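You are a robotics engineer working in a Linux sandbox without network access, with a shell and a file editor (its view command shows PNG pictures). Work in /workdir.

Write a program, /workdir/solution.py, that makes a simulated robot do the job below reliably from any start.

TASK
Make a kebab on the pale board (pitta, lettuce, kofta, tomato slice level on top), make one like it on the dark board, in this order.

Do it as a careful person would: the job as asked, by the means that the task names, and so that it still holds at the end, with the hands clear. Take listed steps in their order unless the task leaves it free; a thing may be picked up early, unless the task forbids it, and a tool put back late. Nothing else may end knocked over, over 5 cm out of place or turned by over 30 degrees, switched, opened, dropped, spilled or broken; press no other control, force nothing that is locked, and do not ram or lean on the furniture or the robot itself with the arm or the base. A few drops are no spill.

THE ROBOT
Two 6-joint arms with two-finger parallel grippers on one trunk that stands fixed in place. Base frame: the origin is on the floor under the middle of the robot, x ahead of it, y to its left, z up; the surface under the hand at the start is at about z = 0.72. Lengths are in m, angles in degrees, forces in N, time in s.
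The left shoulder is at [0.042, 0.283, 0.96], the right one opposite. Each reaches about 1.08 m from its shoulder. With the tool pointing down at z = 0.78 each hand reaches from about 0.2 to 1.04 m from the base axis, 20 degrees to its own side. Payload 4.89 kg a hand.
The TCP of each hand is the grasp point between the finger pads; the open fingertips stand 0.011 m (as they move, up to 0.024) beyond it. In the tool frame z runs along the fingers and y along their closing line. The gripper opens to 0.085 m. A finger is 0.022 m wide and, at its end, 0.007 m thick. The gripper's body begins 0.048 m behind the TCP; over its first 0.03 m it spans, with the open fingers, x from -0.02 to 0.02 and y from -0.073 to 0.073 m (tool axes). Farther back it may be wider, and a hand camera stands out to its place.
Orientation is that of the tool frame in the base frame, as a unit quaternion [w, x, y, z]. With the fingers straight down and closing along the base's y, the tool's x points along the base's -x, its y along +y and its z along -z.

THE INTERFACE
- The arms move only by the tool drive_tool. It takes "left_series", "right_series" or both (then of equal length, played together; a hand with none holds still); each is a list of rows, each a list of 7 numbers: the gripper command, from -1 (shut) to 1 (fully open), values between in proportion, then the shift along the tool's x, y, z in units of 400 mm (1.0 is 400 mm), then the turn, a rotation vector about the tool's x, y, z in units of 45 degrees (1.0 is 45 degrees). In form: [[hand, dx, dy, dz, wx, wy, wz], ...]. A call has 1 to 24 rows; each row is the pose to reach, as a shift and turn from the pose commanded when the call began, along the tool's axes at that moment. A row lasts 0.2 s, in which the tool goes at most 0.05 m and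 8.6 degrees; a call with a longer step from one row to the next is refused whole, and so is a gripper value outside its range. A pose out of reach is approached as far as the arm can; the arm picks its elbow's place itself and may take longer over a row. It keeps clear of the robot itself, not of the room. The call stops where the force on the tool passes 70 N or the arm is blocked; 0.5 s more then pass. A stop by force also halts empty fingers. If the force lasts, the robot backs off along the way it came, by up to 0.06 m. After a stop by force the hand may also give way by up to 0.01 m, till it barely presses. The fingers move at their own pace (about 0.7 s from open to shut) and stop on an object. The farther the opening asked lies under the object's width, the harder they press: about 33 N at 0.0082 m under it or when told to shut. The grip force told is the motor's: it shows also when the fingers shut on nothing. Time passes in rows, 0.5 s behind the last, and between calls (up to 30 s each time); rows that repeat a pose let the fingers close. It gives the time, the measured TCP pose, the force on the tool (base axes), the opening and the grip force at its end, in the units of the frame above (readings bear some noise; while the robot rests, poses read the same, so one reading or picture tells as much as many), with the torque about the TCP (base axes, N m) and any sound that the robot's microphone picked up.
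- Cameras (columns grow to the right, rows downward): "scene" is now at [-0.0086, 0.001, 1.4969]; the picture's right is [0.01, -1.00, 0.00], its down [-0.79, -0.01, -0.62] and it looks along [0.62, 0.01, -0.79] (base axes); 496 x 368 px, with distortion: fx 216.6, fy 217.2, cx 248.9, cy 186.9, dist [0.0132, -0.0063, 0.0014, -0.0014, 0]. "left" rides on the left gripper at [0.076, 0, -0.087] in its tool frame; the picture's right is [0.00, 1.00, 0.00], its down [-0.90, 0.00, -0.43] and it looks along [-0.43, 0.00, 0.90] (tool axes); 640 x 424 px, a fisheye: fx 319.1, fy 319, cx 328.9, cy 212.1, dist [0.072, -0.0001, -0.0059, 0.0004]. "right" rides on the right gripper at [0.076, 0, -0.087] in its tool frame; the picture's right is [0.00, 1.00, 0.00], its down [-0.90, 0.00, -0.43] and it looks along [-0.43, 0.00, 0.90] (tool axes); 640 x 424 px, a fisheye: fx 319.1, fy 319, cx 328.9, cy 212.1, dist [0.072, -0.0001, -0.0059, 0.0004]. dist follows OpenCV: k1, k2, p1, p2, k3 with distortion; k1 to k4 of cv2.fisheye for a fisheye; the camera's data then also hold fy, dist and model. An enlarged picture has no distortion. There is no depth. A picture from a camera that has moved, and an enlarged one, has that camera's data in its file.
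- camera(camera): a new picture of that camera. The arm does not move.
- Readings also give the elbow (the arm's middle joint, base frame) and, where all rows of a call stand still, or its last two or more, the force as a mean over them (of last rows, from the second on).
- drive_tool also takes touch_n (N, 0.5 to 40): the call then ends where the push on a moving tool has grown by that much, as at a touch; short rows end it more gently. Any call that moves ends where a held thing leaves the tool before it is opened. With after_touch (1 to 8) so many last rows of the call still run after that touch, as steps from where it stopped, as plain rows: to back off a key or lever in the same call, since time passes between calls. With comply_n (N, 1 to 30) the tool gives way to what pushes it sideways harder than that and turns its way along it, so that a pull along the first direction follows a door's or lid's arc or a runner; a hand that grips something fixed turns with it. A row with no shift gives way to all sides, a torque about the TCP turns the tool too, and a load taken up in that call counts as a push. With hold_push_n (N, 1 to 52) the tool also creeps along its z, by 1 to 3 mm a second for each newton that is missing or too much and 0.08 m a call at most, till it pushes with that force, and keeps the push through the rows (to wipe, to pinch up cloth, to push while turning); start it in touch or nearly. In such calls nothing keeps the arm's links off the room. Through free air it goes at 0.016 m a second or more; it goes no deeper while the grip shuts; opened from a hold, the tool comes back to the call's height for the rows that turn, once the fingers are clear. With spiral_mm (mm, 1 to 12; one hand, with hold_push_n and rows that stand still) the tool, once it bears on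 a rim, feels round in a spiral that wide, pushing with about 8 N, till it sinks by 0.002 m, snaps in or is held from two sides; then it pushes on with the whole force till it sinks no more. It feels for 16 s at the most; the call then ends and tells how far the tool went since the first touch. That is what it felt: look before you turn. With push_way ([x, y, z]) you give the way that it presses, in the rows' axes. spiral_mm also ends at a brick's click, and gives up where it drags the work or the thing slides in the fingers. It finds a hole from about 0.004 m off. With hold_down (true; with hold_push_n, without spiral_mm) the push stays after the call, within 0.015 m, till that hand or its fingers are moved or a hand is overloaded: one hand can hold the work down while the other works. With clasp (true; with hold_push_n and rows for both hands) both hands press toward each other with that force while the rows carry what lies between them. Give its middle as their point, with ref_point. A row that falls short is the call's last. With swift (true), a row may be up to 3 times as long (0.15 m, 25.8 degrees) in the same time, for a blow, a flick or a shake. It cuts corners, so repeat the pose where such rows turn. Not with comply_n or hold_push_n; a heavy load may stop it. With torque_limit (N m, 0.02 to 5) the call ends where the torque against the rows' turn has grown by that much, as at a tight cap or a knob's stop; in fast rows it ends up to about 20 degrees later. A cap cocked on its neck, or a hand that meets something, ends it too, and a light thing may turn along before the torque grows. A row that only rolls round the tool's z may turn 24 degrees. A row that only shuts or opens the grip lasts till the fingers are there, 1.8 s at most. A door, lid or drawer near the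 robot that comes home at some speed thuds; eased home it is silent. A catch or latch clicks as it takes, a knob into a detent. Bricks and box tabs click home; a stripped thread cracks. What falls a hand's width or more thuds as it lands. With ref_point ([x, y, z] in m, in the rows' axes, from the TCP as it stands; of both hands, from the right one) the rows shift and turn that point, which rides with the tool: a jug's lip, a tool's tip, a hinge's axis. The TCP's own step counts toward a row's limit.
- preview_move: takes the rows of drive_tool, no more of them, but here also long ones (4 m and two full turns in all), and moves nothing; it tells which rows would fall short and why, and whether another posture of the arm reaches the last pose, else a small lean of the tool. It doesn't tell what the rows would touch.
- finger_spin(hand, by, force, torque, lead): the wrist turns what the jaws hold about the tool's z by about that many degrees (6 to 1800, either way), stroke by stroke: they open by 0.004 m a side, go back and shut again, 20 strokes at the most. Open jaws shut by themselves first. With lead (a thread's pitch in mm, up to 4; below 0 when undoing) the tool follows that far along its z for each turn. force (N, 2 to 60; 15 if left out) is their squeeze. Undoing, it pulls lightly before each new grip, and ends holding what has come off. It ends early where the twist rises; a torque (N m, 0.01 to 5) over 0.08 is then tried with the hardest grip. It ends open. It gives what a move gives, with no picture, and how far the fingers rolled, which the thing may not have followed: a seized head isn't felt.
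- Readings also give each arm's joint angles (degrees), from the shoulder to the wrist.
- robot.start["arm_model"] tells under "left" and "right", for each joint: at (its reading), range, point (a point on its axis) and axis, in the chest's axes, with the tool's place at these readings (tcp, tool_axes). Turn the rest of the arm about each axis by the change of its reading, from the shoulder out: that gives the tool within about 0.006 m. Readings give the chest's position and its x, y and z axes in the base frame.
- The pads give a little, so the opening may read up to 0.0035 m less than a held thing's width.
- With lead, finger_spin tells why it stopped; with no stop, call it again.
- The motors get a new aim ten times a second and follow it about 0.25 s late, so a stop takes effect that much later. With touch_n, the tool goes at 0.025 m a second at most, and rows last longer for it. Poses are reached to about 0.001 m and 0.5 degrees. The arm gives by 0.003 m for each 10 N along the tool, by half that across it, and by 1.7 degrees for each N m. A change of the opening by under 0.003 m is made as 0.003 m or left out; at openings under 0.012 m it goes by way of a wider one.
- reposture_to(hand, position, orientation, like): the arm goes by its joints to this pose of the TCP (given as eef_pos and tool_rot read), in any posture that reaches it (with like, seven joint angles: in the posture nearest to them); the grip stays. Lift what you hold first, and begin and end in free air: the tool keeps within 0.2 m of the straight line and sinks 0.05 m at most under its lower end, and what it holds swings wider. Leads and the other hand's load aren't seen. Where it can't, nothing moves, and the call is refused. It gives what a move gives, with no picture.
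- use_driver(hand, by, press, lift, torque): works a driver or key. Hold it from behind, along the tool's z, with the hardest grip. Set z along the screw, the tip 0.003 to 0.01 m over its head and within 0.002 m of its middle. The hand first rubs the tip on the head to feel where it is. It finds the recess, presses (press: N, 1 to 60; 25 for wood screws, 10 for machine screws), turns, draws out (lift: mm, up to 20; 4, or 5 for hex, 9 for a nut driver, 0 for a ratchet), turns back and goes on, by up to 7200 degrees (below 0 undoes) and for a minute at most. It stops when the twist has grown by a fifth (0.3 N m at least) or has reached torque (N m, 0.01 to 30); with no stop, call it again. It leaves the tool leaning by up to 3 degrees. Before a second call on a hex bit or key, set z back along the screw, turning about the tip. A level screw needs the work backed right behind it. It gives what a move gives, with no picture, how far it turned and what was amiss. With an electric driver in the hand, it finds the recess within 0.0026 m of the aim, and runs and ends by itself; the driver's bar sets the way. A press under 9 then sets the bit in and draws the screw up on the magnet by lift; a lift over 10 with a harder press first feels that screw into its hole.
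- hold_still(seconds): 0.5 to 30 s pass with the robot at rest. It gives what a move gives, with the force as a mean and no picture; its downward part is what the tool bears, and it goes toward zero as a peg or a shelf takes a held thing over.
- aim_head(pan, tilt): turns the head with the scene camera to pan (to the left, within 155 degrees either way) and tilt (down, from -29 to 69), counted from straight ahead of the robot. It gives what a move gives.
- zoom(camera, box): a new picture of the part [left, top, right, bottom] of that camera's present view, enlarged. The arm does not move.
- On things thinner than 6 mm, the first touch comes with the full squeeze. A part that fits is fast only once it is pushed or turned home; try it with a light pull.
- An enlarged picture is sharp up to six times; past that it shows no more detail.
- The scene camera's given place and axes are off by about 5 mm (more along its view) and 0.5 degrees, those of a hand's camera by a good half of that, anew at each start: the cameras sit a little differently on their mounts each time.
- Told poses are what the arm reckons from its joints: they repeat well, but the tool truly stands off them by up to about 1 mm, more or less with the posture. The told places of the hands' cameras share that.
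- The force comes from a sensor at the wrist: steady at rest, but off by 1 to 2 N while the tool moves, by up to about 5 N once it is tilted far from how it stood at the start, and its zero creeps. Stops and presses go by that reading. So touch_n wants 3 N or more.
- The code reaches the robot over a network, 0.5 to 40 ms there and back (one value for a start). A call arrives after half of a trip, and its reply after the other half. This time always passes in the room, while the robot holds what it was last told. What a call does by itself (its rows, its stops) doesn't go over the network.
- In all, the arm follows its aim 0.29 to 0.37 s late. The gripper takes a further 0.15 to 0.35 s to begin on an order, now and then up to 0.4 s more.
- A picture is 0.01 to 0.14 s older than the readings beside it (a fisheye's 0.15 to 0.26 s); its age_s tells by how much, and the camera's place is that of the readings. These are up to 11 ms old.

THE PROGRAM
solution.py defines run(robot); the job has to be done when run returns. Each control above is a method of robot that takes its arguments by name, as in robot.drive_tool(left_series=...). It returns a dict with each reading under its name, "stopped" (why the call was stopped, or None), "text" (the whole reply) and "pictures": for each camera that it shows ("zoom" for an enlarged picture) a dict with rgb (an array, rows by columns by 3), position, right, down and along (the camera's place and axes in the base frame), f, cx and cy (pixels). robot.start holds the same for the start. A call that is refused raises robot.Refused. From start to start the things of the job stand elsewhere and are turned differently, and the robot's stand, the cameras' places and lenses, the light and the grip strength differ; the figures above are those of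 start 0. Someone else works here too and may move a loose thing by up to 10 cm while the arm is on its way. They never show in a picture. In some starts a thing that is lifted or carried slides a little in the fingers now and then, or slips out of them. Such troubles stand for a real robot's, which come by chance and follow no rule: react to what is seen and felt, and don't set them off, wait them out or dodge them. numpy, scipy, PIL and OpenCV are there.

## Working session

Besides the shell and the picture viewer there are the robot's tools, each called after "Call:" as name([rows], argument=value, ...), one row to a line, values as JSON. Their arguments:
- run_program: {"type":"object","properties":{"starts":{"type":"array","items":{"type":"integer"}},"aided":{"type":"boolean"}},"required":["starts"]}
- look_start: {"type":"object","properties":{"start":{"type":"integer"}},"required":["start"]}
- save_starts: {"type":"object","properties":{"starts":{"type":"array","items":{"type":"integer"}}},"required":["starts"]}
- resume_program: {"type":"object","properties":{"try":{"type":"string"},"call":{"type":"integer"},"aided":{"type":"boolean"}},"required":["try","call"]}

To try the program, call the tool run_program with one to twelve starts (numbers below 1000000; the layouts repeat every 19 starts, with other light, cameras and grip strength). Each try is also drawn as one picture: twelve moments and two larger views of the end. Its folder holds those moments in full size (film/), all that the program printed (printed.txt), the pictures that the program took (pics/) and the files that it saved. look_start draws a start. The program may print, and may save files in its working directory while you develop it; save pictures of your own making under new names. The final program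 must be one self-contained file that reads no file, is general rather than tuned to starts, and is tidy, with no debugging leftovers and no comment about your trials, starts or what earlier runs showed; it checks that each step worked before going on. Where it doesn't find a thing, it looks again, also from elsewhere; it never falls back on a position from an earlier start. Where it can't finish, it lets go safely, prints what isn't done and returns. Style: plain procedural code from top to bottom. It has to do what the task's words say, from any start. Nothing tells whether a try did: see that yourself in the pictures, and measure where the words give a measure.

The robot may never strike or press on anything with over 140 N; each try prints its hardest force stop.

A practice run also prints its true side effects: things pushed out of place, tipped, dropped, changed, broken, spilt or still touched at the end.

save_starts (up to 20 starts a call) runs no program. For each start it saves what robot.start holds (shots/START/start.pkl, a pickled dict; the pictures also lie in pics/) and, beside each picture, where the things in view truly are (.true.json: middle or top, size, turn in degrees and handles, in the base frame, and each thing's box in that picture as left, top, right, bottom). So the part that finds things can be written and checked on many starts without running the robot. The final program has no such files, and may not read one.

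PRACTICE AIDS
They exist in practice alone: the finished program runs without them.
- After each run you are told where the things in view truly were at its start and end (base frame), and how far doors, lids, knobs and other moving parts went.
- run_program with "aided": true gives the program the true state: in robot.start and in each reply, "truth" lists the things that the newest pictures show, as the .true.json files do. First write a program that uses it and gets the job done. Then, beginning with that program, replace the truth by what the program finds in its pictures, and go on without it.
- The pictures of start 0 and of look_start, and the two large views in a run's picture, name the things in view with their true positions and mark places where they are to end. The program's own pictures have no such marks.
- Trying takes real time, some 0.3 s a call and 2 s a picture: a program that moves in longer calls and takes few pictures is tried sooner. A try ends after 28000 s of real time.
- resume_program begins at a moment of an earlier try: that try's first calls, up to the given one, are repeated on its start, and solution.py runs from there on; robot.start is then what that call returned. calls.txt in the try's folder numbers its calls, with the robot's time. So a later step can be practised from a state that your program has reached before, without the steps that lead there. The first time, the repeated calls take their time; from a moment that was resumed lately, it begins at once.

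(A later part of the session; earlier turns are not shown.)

View /tmp/a.png

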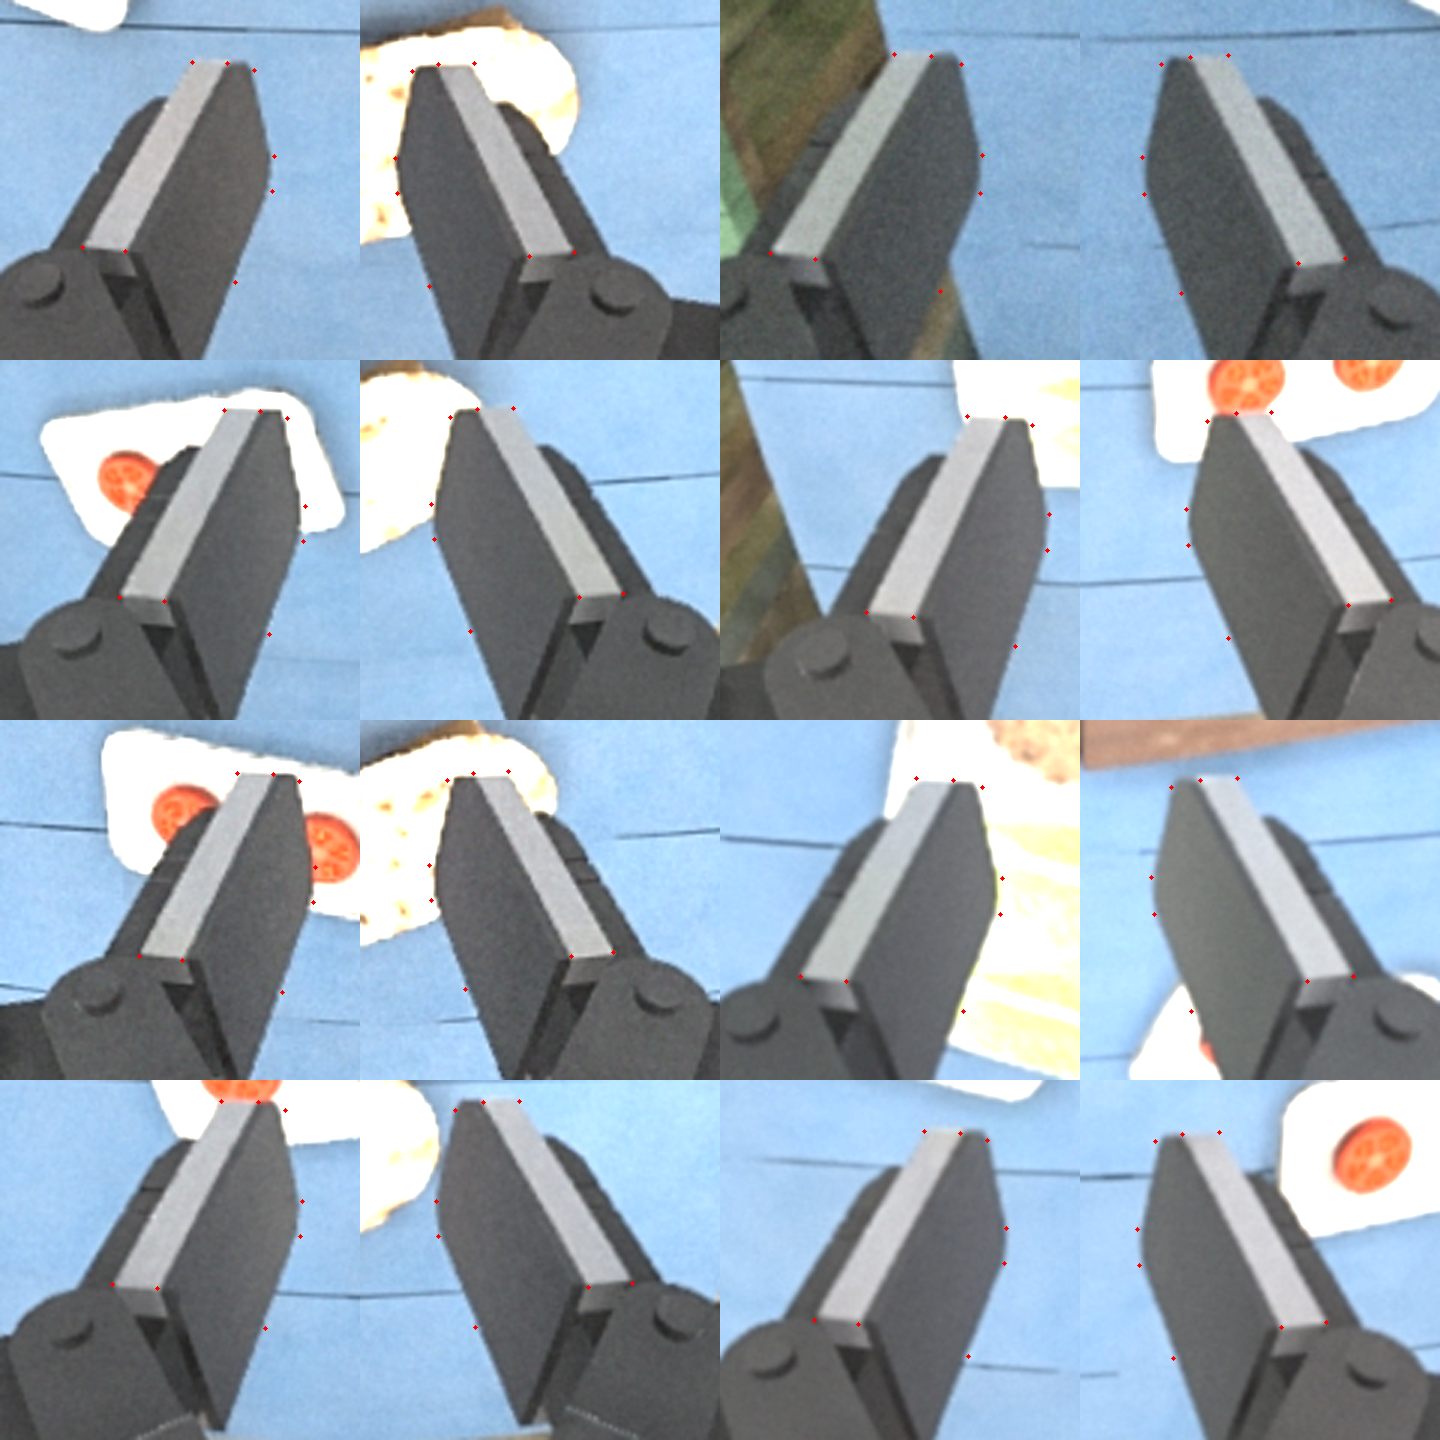

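```bash
cd /workdir/dev && cat > p1_head.py <<'E'
"""Makes a kebab on the pale board, then one like it on the dark board.

A hand's pose is an array [x, y, z, yaw, lean, opening]: the point midway between the fingertips,
the turn about the vertical and the lean about the tool's x axis in degrees, and the opening.
A thing is a dict of its kind, its middle "xy", its "yaw" and the height "z" on which it rests.
"cell" is a dict of the robot and of all that is known about it and about the table.
"""
from functools import lru_cache

import cv2
import numpy as np
from scipy.ndimage import map_coordinates
from scipy.spatial.transform import Rotation

BOARDS = ("pale board", "dark board")
LAYERS = ("pitta", "lettuce", "kofta", "tomato")
ATTEMPTS = 8

# Heights in the base frame.
TABLE_Z = 0.72
TRAY_Z = TABLE_Z + 0.004
TRIVET_Z = TABLE_Z + 0.028
CARRY_Z = TABLE_Z + 0.10
HANG_Z = TABLE_Z + 0.235

PARKED = {"left": (0.45, 0.56, 1.0), "right": (0.45, -0.56, 1.0)}
TABLE_MIDDLE = np.array([0.65, -0.03])
FULL_OPENING = 0.085

# For each kind: half length, half width and squareness of its outline, the height of that
# outline over what it rests on, and by how much it raises the next layer.
SIZES = {
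    "pale board": (0.105, 0.070, 30, 0.018, 0.018),
    "dark board": (0.105, 0.070, 30, 0.018, 0.018),
    "pitta": (0.0845, 0.0545, 2.1, 0.004, 0.007),
    "lettuce": (0.080, 0.042, 2, 0.011, 0.0045),
    "kofta": (0.067, 0.023, 4, 0.010, 0.018),
    "tomato": (0.0225, 0.0225, 2, 0.006, 0.008),
}
# Half of a leaf's green blade, from the notch of its white stalk to its tip.
BLADE = [(-0.030, 0.002), (-0.058, 0.018), (-0.050, 0.024), (-0.040, 0.029), (-0.020, 0.036), (0.0, 0.041),
         (0.020, 0.042), (0.040, 0.040), (0.060, 0.029), (0.070, 0.018), (0.079, 0.002)]

# Colours relative to the table's, so that light and colour cast drop out:
# mean and spread of log(red / green), log(blue / green) and log(green).
COLOURS = [
    ("table", (0.00, 0.00, -0.15), (0.06, 0.06, 0.50)),
    ("china", (0.225, -0.235, 0.35), (0.03, 0.035, 0.30)),
    ("trivet", (0.50, -0.60, -0.10), (0.05, 0.07, 0.40)),
    ("pale board", (0.37, -0.44, 0.27), (0.03, 0.045, 0.13)),
    ("dark board", (0.42, -0.33, -0.20), (0.04, 0.03, 0.22)),
    ("dark board", (0.33, -0.28, 0.12), (0.03, 0.025, 0.15)),
    ("pitta", (0.29, -0.35, 0.57), (0.045, 0.055, 0.10)),
    ("lettuce", (0.17, -0.68, 0.50), (0.06, 0.13, 0.30)),
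    ("kofta", (0.43, -0.42, 0.00), (0.035, 0.04, 0.16)),
    ("tomato", (0.90, -0.48, -0.15), (0.17, 0.18, 0.35)),
]


# ---------------------------------------------------------------- geometry

def heading(yaw):
    """The level unit vector at this angle."""
    return np.array([np.cos(np.radians(yaw)), np.sin(np.radians(yaw))])


def wrap(angle, period=360):
    return (angle + period / 2) % period - period / 2


def distance(a, b):
    return float(np.linalg.norm(np.subtract(a, b)))


def outline(kind):
    """The outline of a kind as a polygon, with its length along x."""
    if kind == "lettuce":
        return np.array(BLADE + [(x, -y) for x, y in reversed(BLADE)])
    length, width, squareness = SIZES[kind][:3]
    rays = heading(np.arange(0, 360, 2)).T
    return rays / np.linalg.norm(rays / (length, width), ord=squareness, axis=1, keepdims=True)


def offset_from(thing, xy):
    """A point along and across a thing, counted from its middle."""
    return np.array([heading(thing["yaw"]), heading(thing["yaw"] + 90)]) @ (xy - thing["xy"])


def covers(thing, xy):
    length, width, squareness = SIZES[thing["kind"]][:3]
    return np.linalg.norm(offset_from(thing, xy) / (length, width), ord=squareness) < 1


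def top_of(thing):
    return thing["z"] + SIZES[thing["kind"]][4]


def finger_reach(opening):
    """How far the fingertips stand beyond the TCP; they swing forward as they shut."""
    return np.interp(opening, (0, 0.015, 0.03, 0.045, 0.06, 0.07, 0.085),
                     (0.024, 0.024, 0.0234, 0.0216, 0.0188, 0.0162, 0.011))


def tool_frame(pose):
    """The TCP's position and rotation matrix for a pose."""
    axes = Rotation.from_euler("ZX", pose[3:5], degrees=True).as_matrix() @ np.diag([-1.0, 1.0, -1.0])
    return pose[:3] - finger_reach(pose[5]) * axes[:, 2], axes


def read_frame(reading, hand):
    """The TCP's position and rotation matrix in a reading."""
    quaternion = np.roll(reading[hand + "_tool_rot"], -1)
    return np.array(reading[hand + "_eef_pos"]), Rotation.from_quat(quaternion).as_matrix()


E
cat > p2_see.py <<'E'
# ---------------------------------------------------------------- seeing

def project(picture, points):
    """The pixels (column, row) at which points of the base frame appear."""
    rays = np.asarray(points) - picture["position"]
    x, y, z = rays @ picture["right"], rays @ picture["down"], rays @ picture["along"]
    dist = picture.get("dist")
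    if picture.get("model") == "fisheye":
        radius = np.hypot(x, y) + 1e-9
        angle = np.arctan2(radius, z)
        scale = angle * np.polyval([*dist[::-1], 1], angle ** 2) / radius
    else:
        scale = 1 / np.maximum(z, 1e-3)
        if dist is not None:
            scale = scale * np.polyval([dist[1], dist[0], 1], (x * x + y * y) * scale ** 2)
    return np.stack([picture["cx"] + picture["f"] * x * scale,
                     picture["cy"] + picture.get("fy", picture["f"]) * y * scale], axis=-1)


def level_grid(middle, half, pitch, z):
    """Points of a level square; rows run along y, columns along x."""
    steps = np.arange(-round(half / pitch), round(half / pitch) + 1) * pitch
    x, y = np.meshgrid(middle[0] + steps, middle[1] + steps)
    return np.stack([x, y, np.full_like(x, z)], axis=-1)


def sample(picture, image, points):
    """The values of an image, laid over the picture, at a 2-D array of points; 0 outside."""
    pixels = project(picture, points).astype(np.float32)
    return cv2.remap(image, pixels[..., 0], pixels[..., 1], cv2.INTER_LINEAR)


def table_colour(picture):
    """The colour in which a camera sees the blue table."""
    rgb = sample(picture, picture["rgb"], level_grid(TABLE_MIDDLE, 0.4, 0.01, TABLE_Z)).reshape(-1, 3).astype(float)
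    blue = (rgb[:, 2] > 1.12 * rgb[:, 0]) & (rgb[:, 2] > rgb[:, 1])
    return np.median(rgb[blue] if blue.any() else rgb, axis=0)


def mount_error(reading, hand):
    """How far a hand's camera sits off its told place (tool axes), from the fingers' light flanks."""
    picture = reading["pictures"][hand]
    position, axes = read_frame(reading, hand)
    grey = cv2.GaussianBlur(picture["rgb"].mean(axis=2), (0, 0), 1.0)
    inner, outer, root = reading[hand + "_width"] / 2 + 0.002, reading[hand + "_width"] / 2 + 0.007, -0.0265
    marks = []
    for side in (-1, 1):
        for light in (-1, 1):
            inset = 0.0007 * light
            marks += [(0.011, side * y, z, light) for y in (inner + inset, outer - inset)
                      for z in np.linspace(-0.024, 0, 9)]
            marks += [(0.011, side * y, root + inset, light) for y in np.linspace(inner + 0.001, outer - 0.001, 6)]
    marks = np.array(marks)
    best = np.zeros(3)
    for span, count in ((0.011, 27), (0.001, 11)):
        steps = np.linspace(-span, span, count)
        shifts = best + np.stack(np.meshgrid(steps, steps, steps), axis=-1).reshape(-1, 3)
        pixels = project(picture, position + (marks[:, :3] - shifts[:, None]) @ axes.T)
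        contrast = map_coordinates(grey, [pixels[..., 1], pixels[..., 0]], order=1) @ marks[:, 3]
        best = shifts[contrast.argmax()]
    return best


def gripper_mask(picture, reading, hand):
    """1 where a hand's camera sees past its own gripper, else 0."""
    position, axes = read_frame(reading, hand)
    half = reading[hand + "_width"] / 2
    tip = finger_reach(2 * half)
    mask = np.ones(picture["rgb"].shape[:2], np.uint8)
    for side in (-1, 1):
        sections = [(0.011, half, half + 0.008, tip), (0.011, half, half + 0.012, tip - 0.036),
                    (0.020, half - 0.006, half + 0.026, tip - 0.046), (0.020, 0.005, 0.073, -0.055)]
        for pair in zip(sections, sections[1:]):
            corners = [(x, side * y, z) for depth, near, far, z in pair for x in (-depth, depth) for y in (near, far)]
            pixels = project(picture, position + np.array(corners) @ axes.T)
            cv2.fillConvexPoly(mask, cv2.convexHull(pixels.round().astype(np.int32)), 0)
    return cv2.erode(mask, np.ones((5, 5), np.uint8))


def classify(picture, table_rgb, mask=1):
    """Adds to a picture an image for each colour: +1 where it is, -1 where it is not, 0 where hidden."""
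    smooth = cv2.GaussianBlur(picture["rgb"].astype(np.float32), (0, 0), 1.0)
    red, green, blue = np.moveaxis(np.log((smooth + 1) / (table_rgb + 1)).astype(np.float32), -1, 0)
    features = (red - green, blue - green, green)
    weights = {}
    for name, means, spreads in COLOURS:
        misfit = sum(((value - mean) / spread) ** 2 for value, mean, spread in zip(features, means, spreads))
        weights[name] = weights.get(name, 0) + (1 + misfit / 6) ** -5
    total = sum(weights.values()) + 1e-4
    return dict(picture, evidence={name: ((2 * weight / total - 1) * mask).astype(np.float32)
                                   for name, weight in weights.items()})


@lru_cache(maxsize=None)
def template(kind, pitch):
    """Weights that add up to +1/2 on a band inside a kind's outline and to -1/2 on one outside."""
    half = int((np.linalg.norm(outline(kind), axis=1).max() + 0.012) / pitch)
    fine = np.zeros((8 * half + 4, 8 * half + 4), np.uint8)
    cv2.fillPoly(fine, [np.round((outline(kind) * 4 / pitch + 4 * half + 1.5) * 16).astype(np.int32)], 1, shift=4)
    depth = (cv2.distanceTransform(fine, cv2.DIST_L2, 5) - cv2.distanceTransform(1 - fine, cv2.DIST_L2, 5)) * pitch / 4
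    inside, outside = (depth > 0) & (depth < 0.014), (depth < 0) & (depth > -0.008)
    weights = (inside / inside.sum() - outside / outside.sum()).astype(np.float32)
    return 8 * cv2.resize(weights, None, fx=0.25, fy=0.25, interpolation=cv2.INTER_AREA)


def match(view, kind, z, middle, reach, pitch, yaws):
    """For each place within reach of a middle: the place, how well the kind fits there and at which yaw."""
    weights = template(kind, pitch)
    half = weights.shape[0] // 2
    grid = level_grid(middle, (round(reach / pitch) + half) * pitch, pitch, z + SIZES[kind][3])
    evidence = sample(view, view["evidence"][kind], grid)
    fits = np.array([cv2.matchTemplate(
        evidence, cv2.warpAffine(weights, cv2.getRotationMatrix2D((half, half), -float(yaw), 1), weights.shape),
        cv2.TM_CCORR) for yaw in yaws])
    return grid[half:-half, half:-half, :2].reshape(-1, 2), fits.max(axis=0).ravel(), yaws[fits.argmax(axis=0).ravel()]


def locate(view, kind, z, near, reach, but=()):
    """The thing of this kind near a place, leaving out those at the places "but"; None if none is seen."""
    yaws = np.arange(0, {"tomato": 1, "lettuce": 360}.get(kind, 180), 6.0)
    places, fits, yaws = match(view, kind, z, near, reach, 0.003, yaws)
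    for xy in but:
        fits[np.linalg.norm(places - xy, axis=1) < 0.045] = -1
    best = np.argmax(fits - 0.2 * np.linalg.norm(places - near, axis=1) / max(reach, 0.15))
    places, fits, yaws = match(view, kind, z, places[best], 0.006, 0.001, yaws[best] + np.arange(-6.0, 7.0))
    best = fits.argmax()
    if fits[best] < 0.0:
        return None
    return {"kind": kind, "xy": places[best], "yaw": yaws[best], "z": z, "fit": float(fits[best])}


E
cat > off.py <<'E'
exec(open('/workdir/dev/p1_head.py').read()); exec(open('/workdir/dev/p2_see.py').read())
import pickle, json, glob, time, sys
PAL={'table':(120,60,0),'china':(255,255,255),'trivet':(0,90,160),'pale board':(0,200,255),'dark board':(90,0,90),'pitta':(255,255,0),'lettuce':(0,255,0),'kofta':(255,0,255),'tomato':(0,0,255)}
def paint(v):
    out=np.zeros(v['rgb'].shape,np.float32)
    for k,e in v['evidence'].items(): out+=((e+1)/2*(e!=0))[...,None]*np.array(PAL[k],np.float32)
    return np.clip(out,0,255).astype(np.uint8)
def load(f):
    P=json.load(open(f[:-4]+'.json')); P={k:(np.array(v) if isinstance(v,list) else v) for k,v in P.items()}; P['rgb']=cv2.imread(f)[:,:,::-1].copy(); return P
E
cat > /tmp/t1.py <<'E'
exec(open('/workdir/dev/off.py').read())
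ims=[]
for i in (0,3,7,12,20,25):
    s=pickle.load(open(f'/workdir/shots/{i}/start.pkl','rb'))
    for h in ('left','right'):
        P=dict(s['pictures'][h]); P['position']=P['position']+read_frame(s,h)[1]@mount_error(s,h)
        v=classify(P,table_colour(P),gripper_mask(P,s,h))
        ims.append(cv2.resize(np.hstack([P['rgb'][...,::-1],paint(v)]),None,fx=.75,fy=.75,interpolation=cv2.INTER_AREA))
cv2.imwrite('/tmp/a.png',np.vstack([np.hstack(ims[i:i+2]) for i in range(0,12,2)]))
E
python /tmp/t1.py
```

```text
(no output)
```

View /tmp/a.png

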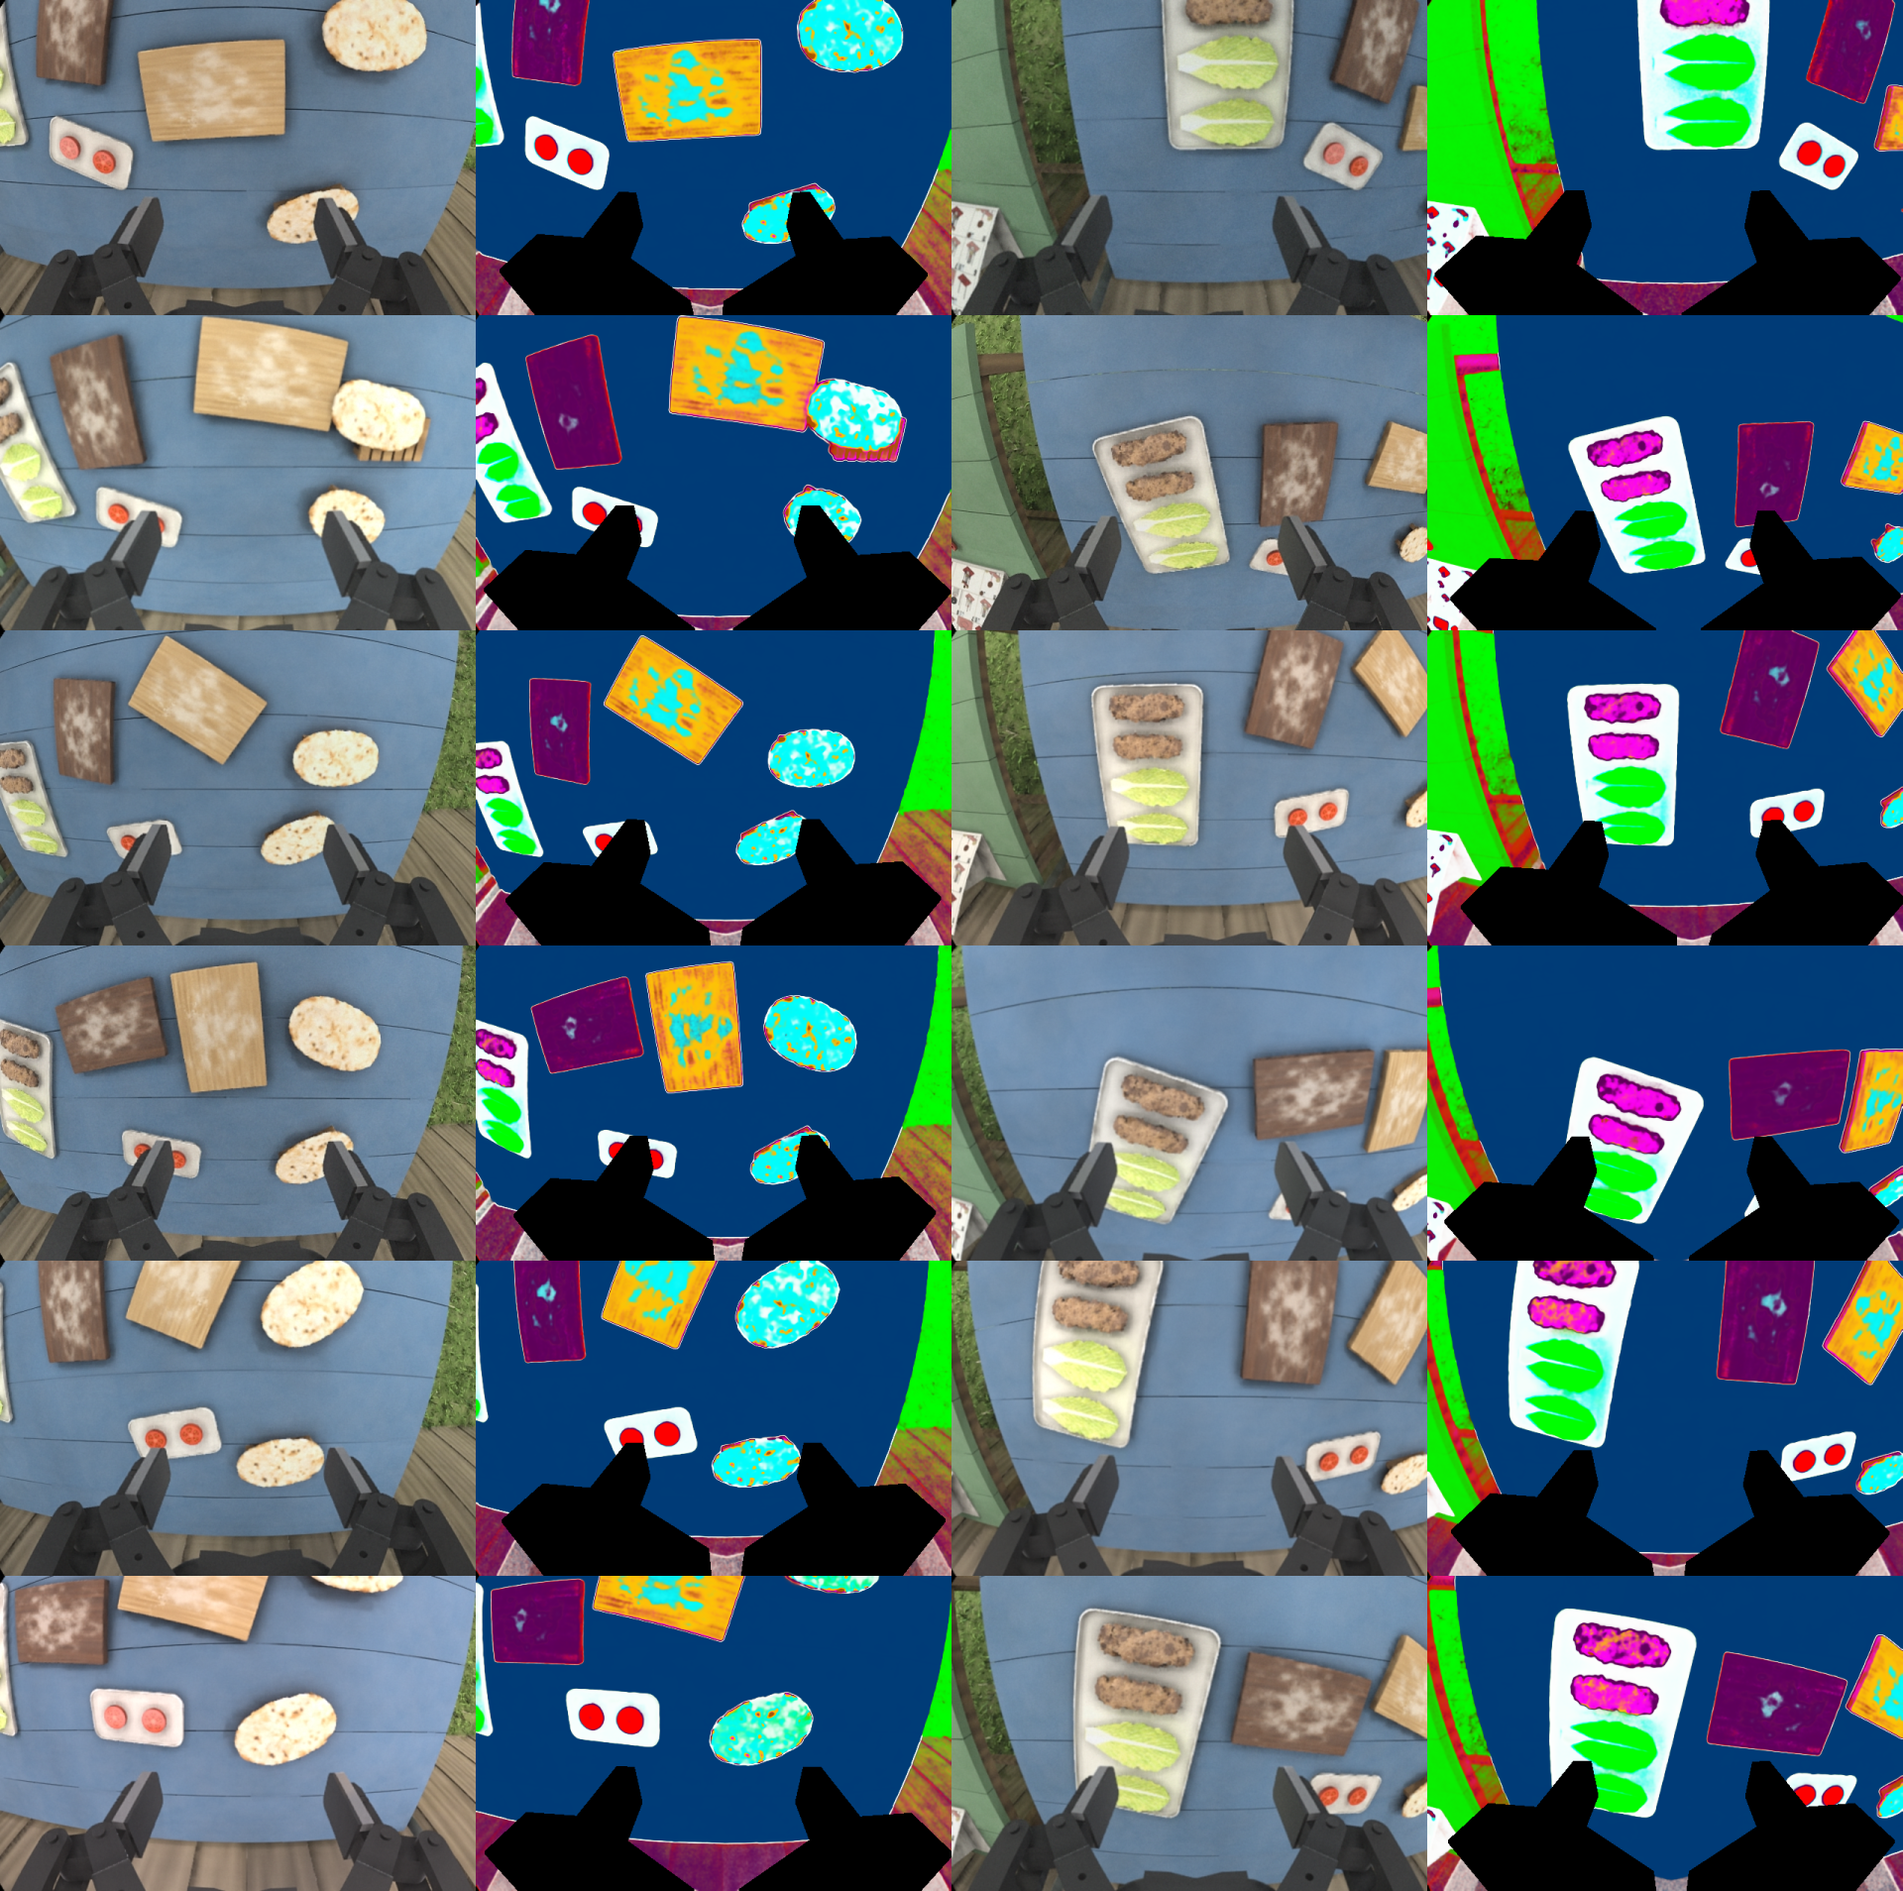

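```bash
cd /workdir/dev && python - <<'E'
s=open('p2_see.py').read()
s=s.replace('''def classify(picture, table_rgb, mask=1):
    """Adds to a picture an image for each colour: +1 where it is, -1 where it is not, 0 where hidden."""
    smooth = cv2.GaussianBlur(picture["rgb"].astype(np.float32), (0, 0), 1.0)
    red, green, blue = np.moveaxis(np.log((smooth + 1) / (table_rgb + 1)).astype(np.float32), -1, 0)
    features = (red - green, blue - green, green)
    weights = {}
    for name, means, spreads in COLOURS:
        misfit''','''def colour_features(rgb, table_rgb):
    red, green, blue = np.moveaxis(np.log(np.clip(rgb, 1, 255) / table_rgb).astype(np.float32), -1, 0)
    return red - green, blue - green, green


def classify(picture, table_rgb, mask=1):
    """Adds to a picture an image for each colour: +1 where it is, -1 where it is not, 0 where hidden."""
    features = colour_features(cv2.GaussianBlur(picture["rgb"].astype(np.float32), (0, 0), 1.0), table_rgb)
    weights = {}
    for name, (red, blue, level), spreads in COLOURS:
        means = colour_features(table_rgb * np.exp([level + red, level, level + blue]), table_rgb)
        misfit''')
s=s.replace("(0.020, half - 0.006, half + 0.026, tip - 0.046), (0.020, 0.005, 0.073, -0.055)","(0.016, half - 0.004, half + 0.021, tip - 0.046), (0.020, 0.005, half + 0.03, -0.058)")
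open('p2_see.py','w').write(s)
s=open('p1_head.py').read()
s=s.replace('("pitta", (0.29, -0.35, 0.57), (0.045, 0.055, 0.10))','("pitta", (0.31, -0.355, 0.59), (0.04, 0.055, 0.10))')
open('p1_head.py','w').write(s)
E
cat > /tmp/t2.py <<'E'
exec(open('/workdir/dev/off.py').read())
import collections
K={'warm pitta':'pitta','cos lettuce leaf':'lettuce','lamb kofta':'kofta','tomato slice':'tomato','pale board':'pale board','dark board':'dark board'}
Z={'pitta':TRIVET_Z,'pale board':TABLE_Z,'dark board':TABLE_Z}
D=collections.defaultdict(list)
for i in range(38):
    s=pickle.load(open(f'/workdir/shots/{i}/start.pkl','rb'))
    T=json.load(open(f'/workdir/shots/{i}/pics/000_scene.true.json'))['things']
    for h in ('left','right','scene'):
        P=dict(s['pictures'][h]); m=1
        if h!='scene': P['position']=P['position']+read_frame(s,h)[1]@mount_error(s,h); m=gripper_mask(P,s,h)
        v=classify(P,table_colour(P),m)
        for t in T:
            k=K.get(t['name'])
            if not k: continue
            c=np.array(t['centre']); uv=project(P,c)
            if h!='scene' and not (100<uv[0]<540 and 50<uv[1]<235): continue
            r=locate(v,k,Z.get(k,TRAY_Z),c[:2],0.15)
            e=(r['xy']-c[:2])*1000
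            D[(h=='scene',k)].append([*e,wrap(r['yaw']-t['yaw']-180*(k=='lettuce'),360 if k=='lettuce' else 180) if 'yaw' in t else 0,r['fit']])
            if np.hypot(*e)>15: print(i,h,k,e.round(),r['fit'])
np.set_printoptions(suppress=True,linewidth=200)
for k in sorted(D):
    a=np.array(D[k]); print(k,len(a),'mean',a.mean(0).round(2),'sd',a.std(0).round(2),'min',a.min(0).round(2),'max',a.max(0).round(2))
E
time python /tmp/t2.py
```

```text
0 scene pitta [ 7. 14.] 0.6804525852203369
0 scene kofta [78. 14.] 0.5162896513938904
1 scene lettuce [-3. 16.] 0.4021984934806824
2 scene lettuce [14.  9.] 0.4023295044898987
3 scene kofta [77. 21.] 0.49355050921440125
4 scene lettuce [27. -2.] 0.35746869444847107
5 scene pitta [-18.  -3.] 0.6093690991401672
5 scene pitta [-22.  -3.] 0.4997859597206116
5 scene lettuce [-22.  11.] 0.4069208800792694
5 scene lettuce [-11.  12.] 0.4022538959980011
5 scene kofta [55.  0.] 0.3858148753643036
5 scene kofta [-16.   2.] 0.3858148753643036
5 scene tomato [-22.   0.] 0.5846650004386902
5 scene tomato [-23.   2.] 0.5645098686218262
5 scene pale board [-25.  -1.] 0.4790249466896057
5 scene dark board [-21.   4.] 0.5225458741188049
6 scene lettuce [-2. 16.] 0.4273209869861603
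6 scene kofta [69. -9.] 0.47698086500167847
8 scene lettuce [-10.  12.] 0.4314362406730652
9 scene lettuce [-10.  16.] 0.5288611650466919
9 scene lettuce [-10.  15.] 0.5195803642272949
9 scene kofta [58. 43.] 0.44646573066711426
9 scene dark board [-14.   9.] 0.6151842474937439
10 scene lettuce [ 28. -13.] 0.40946367383003235
11 scene kofta [73.  4.] 0.4289571940898895
12 scene lettuce [-83.  67.] 0.3799841105937958
13 scene lettuce [14. -7.] 0.4242406487464905
13 scene kofta [80.  0.] 0.5244432687759399
15 scene pitta [15. -3.] 0.7172103524208069
15 scene lettuce [33. -4.] 0.41558220982551575
15 scene kofta [14. -9.] 0.41804081201553345
15 scene kofta [ 18. -10.] 0.49796178936958313
15 scene tomato [ 19. -10.] 0.5225948095321655
15 scene tomato [ 20. -10.] 0.5270463228225708
16 scene pitta [13. 17.] 0.7323178648948669
16 scene pitta [17. 14.] 0.6216505765914917
16 scene lettuce [16. -3.] 0.3814447522163391
16 scene tomato [12. 10.] 0.5382145643234253
17 scene lettuce [23. 10.] 0.3602341115474701
18 scene kofta [64. 14.] 0.4638373851776123
19 scene lettuce [15.  7.] 0.4531344175338745
19 scene kofta [77.  9.] 0.47025176882743835
20 scene lettuce [20.  2.] 0.41275495290756226
21 right kofta [70.  4.] 0.5593469738960266
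21 scene pitta [-17.  -1.] 0.6557019948959351
21 scene kofta [67.  7.] 0.49976763129234314
21 scene pale board [-15.  -2.] 0.7084264755249023
22 scene lettuce [-13.  12.] 0.42458438873291016
22 scene kofta [62. 25.] 0.5090293288230896
23 scene lettuce [20.  0.] 0.40152841806411743
24 scene lettuce [15. 11.] 0.41936901211738586
25 scene lettuce [17.  6.] 0.40956762433052063
26 right kofta [72. -3.] 0.6102540493011475
26 scene lettuce [27.  4.] 0.3808782994747162
26 scene tomato [15. -2.] 0.5853794813156128
27 scene lettuce [-9. 12.] 0.41224098205566406
28 scene lettuce [17.  7.] 0.42087534070014954
28 scene kofta [78.  5.] 0.41193515062332153
29 right kofta [72.  2.] 0.6220990419387817
29 scene lettuce [27.  3.] 0.3872852623462677
29 scene kofta [86.  4.] 0.43400415778160095
29 scene kofta [15.  3.] 0.43400415778160095
31 right kofta [ 65. -30.] 0.5851512551307678
31 scene lettuce [-7. 14.] 0.3769247829914093
31 scene kofta [ 67. -10.] 0.4725160598754883
32 scene lettuce [ 10. -17.] 0.404598206281662
33 scene lettuce [-14.  17.] 0.3804769217967987
33 scene kofta [ 59. -11.] 0.4810159206390381
33 scene tomato [-14.  10.] 0.524051308631897
33 scene dark board [-12.  11.] 0.6587055325508118
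34 scene kofta [71. 10.] 0.38342946767807007
35 right kofta [71.  6.] 0.5861737132072449
35 scene lettuce [31.  4.] 0.36223122477531433
35 scene kofta [15. -5.] 0.5370532870292664
35 scene tomato [16. -5.] 0.6047289967536926
35 scene tomato [16. -6.] 0.6141449809074402
(False, 'dark board') 36 mean [-1.86 -0.33 -0.11  0.75] sd [1.83 3.14 0.39 0.07] min [-6.   -5.   -1.    0.56] max [2.   6.   1.   0.82]
(False, 'kofta') 46 mean [7.7  1.13 0.   0.56] sd [21.8   5.45  0.    0.04] min [ -2.   -30.     0.     0.45] max [72.    9.    0.    0.62]
(False, 'lettuce') 42 mean [-0.31  0.14 -1.55  0.7 ] sd [1.26 1.32 0.88 0.06] min [-2.   -3.   -3.    0.57] max [2.   4.   1.   0.79]
(False, 'pale board') 25 mean [-1.2  -0.32  0.2   0.67] sd [1.3  0.88 0.49 0.06] min [-3.   -2.   -1.    0.53] max [3.   2.   1.   0.77]
(False, 'pitta') 34 mean [-0.79 -0.74  0.    0.59] sd [1.45 1.04 0.   0.1 ] min [-4.   -3.    0.    0.42] max [3.   1.   0.   0.75]
(False, 'tomato') 23 mean [-1.09 -1.17  0.    0.76] sd [2.26 1.34 0.   0.04] min [-6.   -4.    0.    0.67] max [3.   1.   0.   0.81]
(True, 'dark board') 38 mean [-2.87  0.87 -0.05  0.67] sd [6.62 5.31 0.51 0.04] min [-21.   -10.    -1.     0.52] max [ 9.   12.    1.    0.76]
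(True, 'kofta') 76 mean [17.21  2.36  0.    0.46] sd [28.23  8.57  0.    0.05] min [-16.   -12.     0.     0.34] max [86.   43.    0.    0.57]
(True, 'lettuce') 76 mean [2.57 4.88 0.16 0.41] sd [15.22 10.05 21.69  0.04] min [-83.   -17.   -20.     0.33] max [ 33.    67.   166.     0.53]
(True, 'pale board') 38 mean [-2.08 -0.47  0.29  0.63] sd [6.91 5.27 0.51 0.05] min [-25.   -10.    -1.     0.48] max [10.   10.    1.    0.71]
(True, 'pitta') 76 mean [0.45 0.86 0.   0.68] sd [7.76 6.22 0.   0.09] min [-22.   -14.     0.     0.34] max [17.   17.    0.    0.78]
(True, 'tomato') 76 mean [1.54 0.59 0.   0.59] sd [8.72 5.44 0.   0.04] min [-23.   -12.     0.     0.51] max [20.   11.    0.    0.65]
real	0m58.814s
user	1m0.063s
sys	0m6.389s
```

```bash
cd /workdir/dev && cat > /tmp/t3.py <<'E'
exec(open('/workdir/dev/off.py').read())
import collections
K={'warm pitta':'pitta','cos lettuce leaf':'lettuce','lamb kofta':'kofta','tomato slice':'tomato','pale board':'pale board','dark board':'dark board'}
Z={'pitta':TRIVET_Z,'pale board':TABLE_Z,'dark board':TABLE_Z}
D=collections.defaultdict(list)
for i in range(0,38,2):
    s=pickle.load(open(f'/workdir/shots/{i}/start.pkl','rb'))
    T=json.load(open(f'/workdir/shots/{i}/pics/000_scene.true.json'))['things']
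    for h in ('left','right','scene'):
        P=dict(s['pictures'][h]); m=1
        if h!='scene': P['position']=P['position']+read_frame(s,h)[1]@mount_error(s,h); m=gripper_mask(P,s,h)
        v=classify(P,table_colour(P),m)
        for n,k in K.items():
            but=[np.array(t['centre'][:2]) for t in T if t['name']==n]
            r=locate(v,k,Z.get(k,TRAY_Z),TABLE_MIDDLE,0.55,but)
            near=min(T,key=lambda t:distance(t['centre'][:2],r['xy']))
            D[(h=='scene',k)].append((round(r['fit'],2),near['name'] if distance(near['centre'][:2],r['xy'])<.12 else str(r['xy'].round(2))))
for k in sorted(D): print(k,sorted(D[k])[::-1][:5])
s=pickle.load(open(f'/workdir/shots/0/start.pkl','rb'))
ims=[]
for f,h,L in (('009_start0/pics/042_left','left',[('pitta',.738,(.622,.17)),('pale board',.72,(.622,.167))]),('007_start0/pics/075_right','right',[('tomato',.76,(.485,-.055)),('kofta',.742,(.485,-.055)),('lettuce',.738,(.485,-.055)),('dark board',.72,(.485,-.055))]),
 ('007_start0/pics/006_right','right',[('lettuce',.724,(.653,-.321))]),('007_start0/pics/010_right','right',[('lettuce',.724,(.653,-.321))]),('007_start0/pics/029_right','right',[('kofta',.724,(.473,-.331))]),('007_start0/pics/055_right','right',[('tomato',.724,(.709,-.109))])):
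    P=load('/workdir/runs/'+f+'.png'); 
    x=np.cross(P['right'],P['along']); A=np.stack([P['right'],P['down'],P['along']],1)@np.linalg.inv(np.array([[0,-.903,-.429],[1,0,0],[0,-.429,.903]]))
    P['position']=P['position']+A@mount_error(s,h)
    v=classify(P,table_colour(s['pictures'][h])); ims.append(cv2.resize(np.hstack([P['rgb'][...,::-1],paint(v)]),None,fx=.7,fy=.7,interpolation=cv2.INTER_AREA))
    for k,z,c in L: print(f,c,locate(v,k,z,np.array(c),.15))
cv2.imwrite('/tmp/a.png',np.vstack([np.hstack(ims[i:i+2]) for i in range(0,6,2)]))
E
time python /tmp/t3.py
```

```text
(False, 'dark board') [(0.46, 'dark board'), (0.43, 'dark board'), (0.43, 'dark board'), (0.42, 'dark board'), (0.42, 'dark board')]
(False, 'kofta') [(0.33, 'lamb kofta'), (0.31, 'lamb kofta'), (0.29, 'lamb kofta'), (0.29, 'lamb kofta'), (0.27, 'lamb kofta')]
(False, 'lettuce') [(0.54, 'cos lettuce leaf'), (0.53, 'cos lettuce leaf'), (0.52, 'cos lettuce leaf'), (0.52, 'cos lettuce leaf'), (0.51, 'cos lettuce leaf')]
(False, 'pale board') [(0.38, 'pale board'), (0.35, 'pale board'), (0.33, 'pale board'), (0.33, 'pale board'), (0.32, 'pale board')]
(False, 'pitta') [(0.27, 'warm pitta'), (0.27, 'warm pitta'), (0.27, 'cos lettuce leaf'), (0.26, 'warm pitta'), (0.22, 'warm pitta')]
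(False, 'tomato') [(0.25, 'tomato slice'), (0.25, '[0.84 0.15]'), (0.24, 'white tomato dish'), (0.24, 'white tomato dish'), (0.24, 'warm pitta')]
(True, 'dark board') [(0.4, 'dark board'), (0.39, 'dark board'), (0.38, 'dark board'), (0.38, 'dark board'), (0.38, 'dark board')]
(True, 'kofta') [(0.34, 'lamb kofta'), (0.33, 'lamb kofta'), (0.32, 'lamb kofta'), (0.32, 'lamb kofta'), (0.32, 'lamb kofta')]
(True, 'lettuce') [(0.43, 'cos lettuce leaf'), (0.42, 'cos lettuce leaf'), (0.41, 'cos lettuce leaf'), (0.41, 'cos lettuce leaf'), (0.4, 'cos lettuce leaf')]
(True, 'pale board') [(0.37, 'pale board'), (0.35, 'pale board'), (0.35, 'pale board'), (0.34, 'pale board'), (0.34, 'pale board')]
(True, 'pitta') [(0.32, 'slatted trivet'), (0.28, 'warm pitta'), (0.27, 'warm pitta'), (0.26, 'warm pitta'), (0.25, 'warm pitta')]
(True, 'tomato') [(0.26, '[ 0.22 -0.34]'), (0.11, 'tomato slice'), (0.11, 'dark board'), (0.11, 'dark board'), (0.11, 'dark board')]
009_start0/pics/042_left (0.622, 0.17) {'kind': 'pitta', 'xy': array([0.623, 0.165]), 'yaw': np.float64(94.0), 'z': 0.738, 'fit': 0.6610648036003113}
009_start0/pics/042_left (0.622, 0.167) {'kind': 'pale board', 'xy': array([0.622, 0.166]), 'yaw': np.float64(93.0), 'z': 0.72, 'fit': 0.6018932461738586}
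007_start0/pics/075_right (0.485, -0.055) {'kind': 'tomato', 'xy': array([ 0.486, -0.055]), 'yaw': np.float64(0.0), 'z': 0.76, 'fit': 0.7351242899894714}
007_start0/pics/075_right (0.485, -0.055) {'kind': 'kofta', 'xy': array([ 0.487, -0.059]), 'yaw': np.float64(166.0), 'z': 0.742, 'fit': 0.33601778745651245}
007_start0/pics/075_right (0.485, -0.055) {'kind': 'lettuce', 'xy': array([ 0.486, -0.054]), 'yaw': np.float64(349.0), 'z': 0.738, 'fit': 0.4974910616874695}
007_start0/pics/075_right (0.485, -0.055) {'kind': 'dark board', 'xy': array([ 0.484, -0.054]), 'yaw': np.float64(168.0), 'z': 0.72, 'fit': 0.5688733458518982}
007_start0/pics/006_right (0.653, -0.321) {'kind': 'lettuce', 'xy': array([ 0.655, -0.323]), 'yaw': np.float64(91.0), 'z': 0.724, 'fit': 0.7177910208702087}
007_start0/pics/010_right (0.653, -0.321) {'kind': 'lettuce', 'xy': array([ 0.654, -0.323]), 'yaw': np.float64(92.0), 'z': 0.724, 'fit': 0.6084006428718567}
007_start0/pics/029_right (0.473, -0.331) {'kind': 'kofta', 'xy': array([ 0.474, -0.326]), 'yaw': np.float64(90.0), 'z': 0.724, 'fit': 0.36001822352409363}
007_start0/pics/055_right (0.709, -0.109) {'kind': 'tomato', 'xy': array([ 0.71 , -0.107]), 'yaw': np.float64(0.0), 'z': 0.724, 'fit': 0.7732205986976624}
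real	1m3.241s
user	1m2.131s
sys	0m5.888s
```

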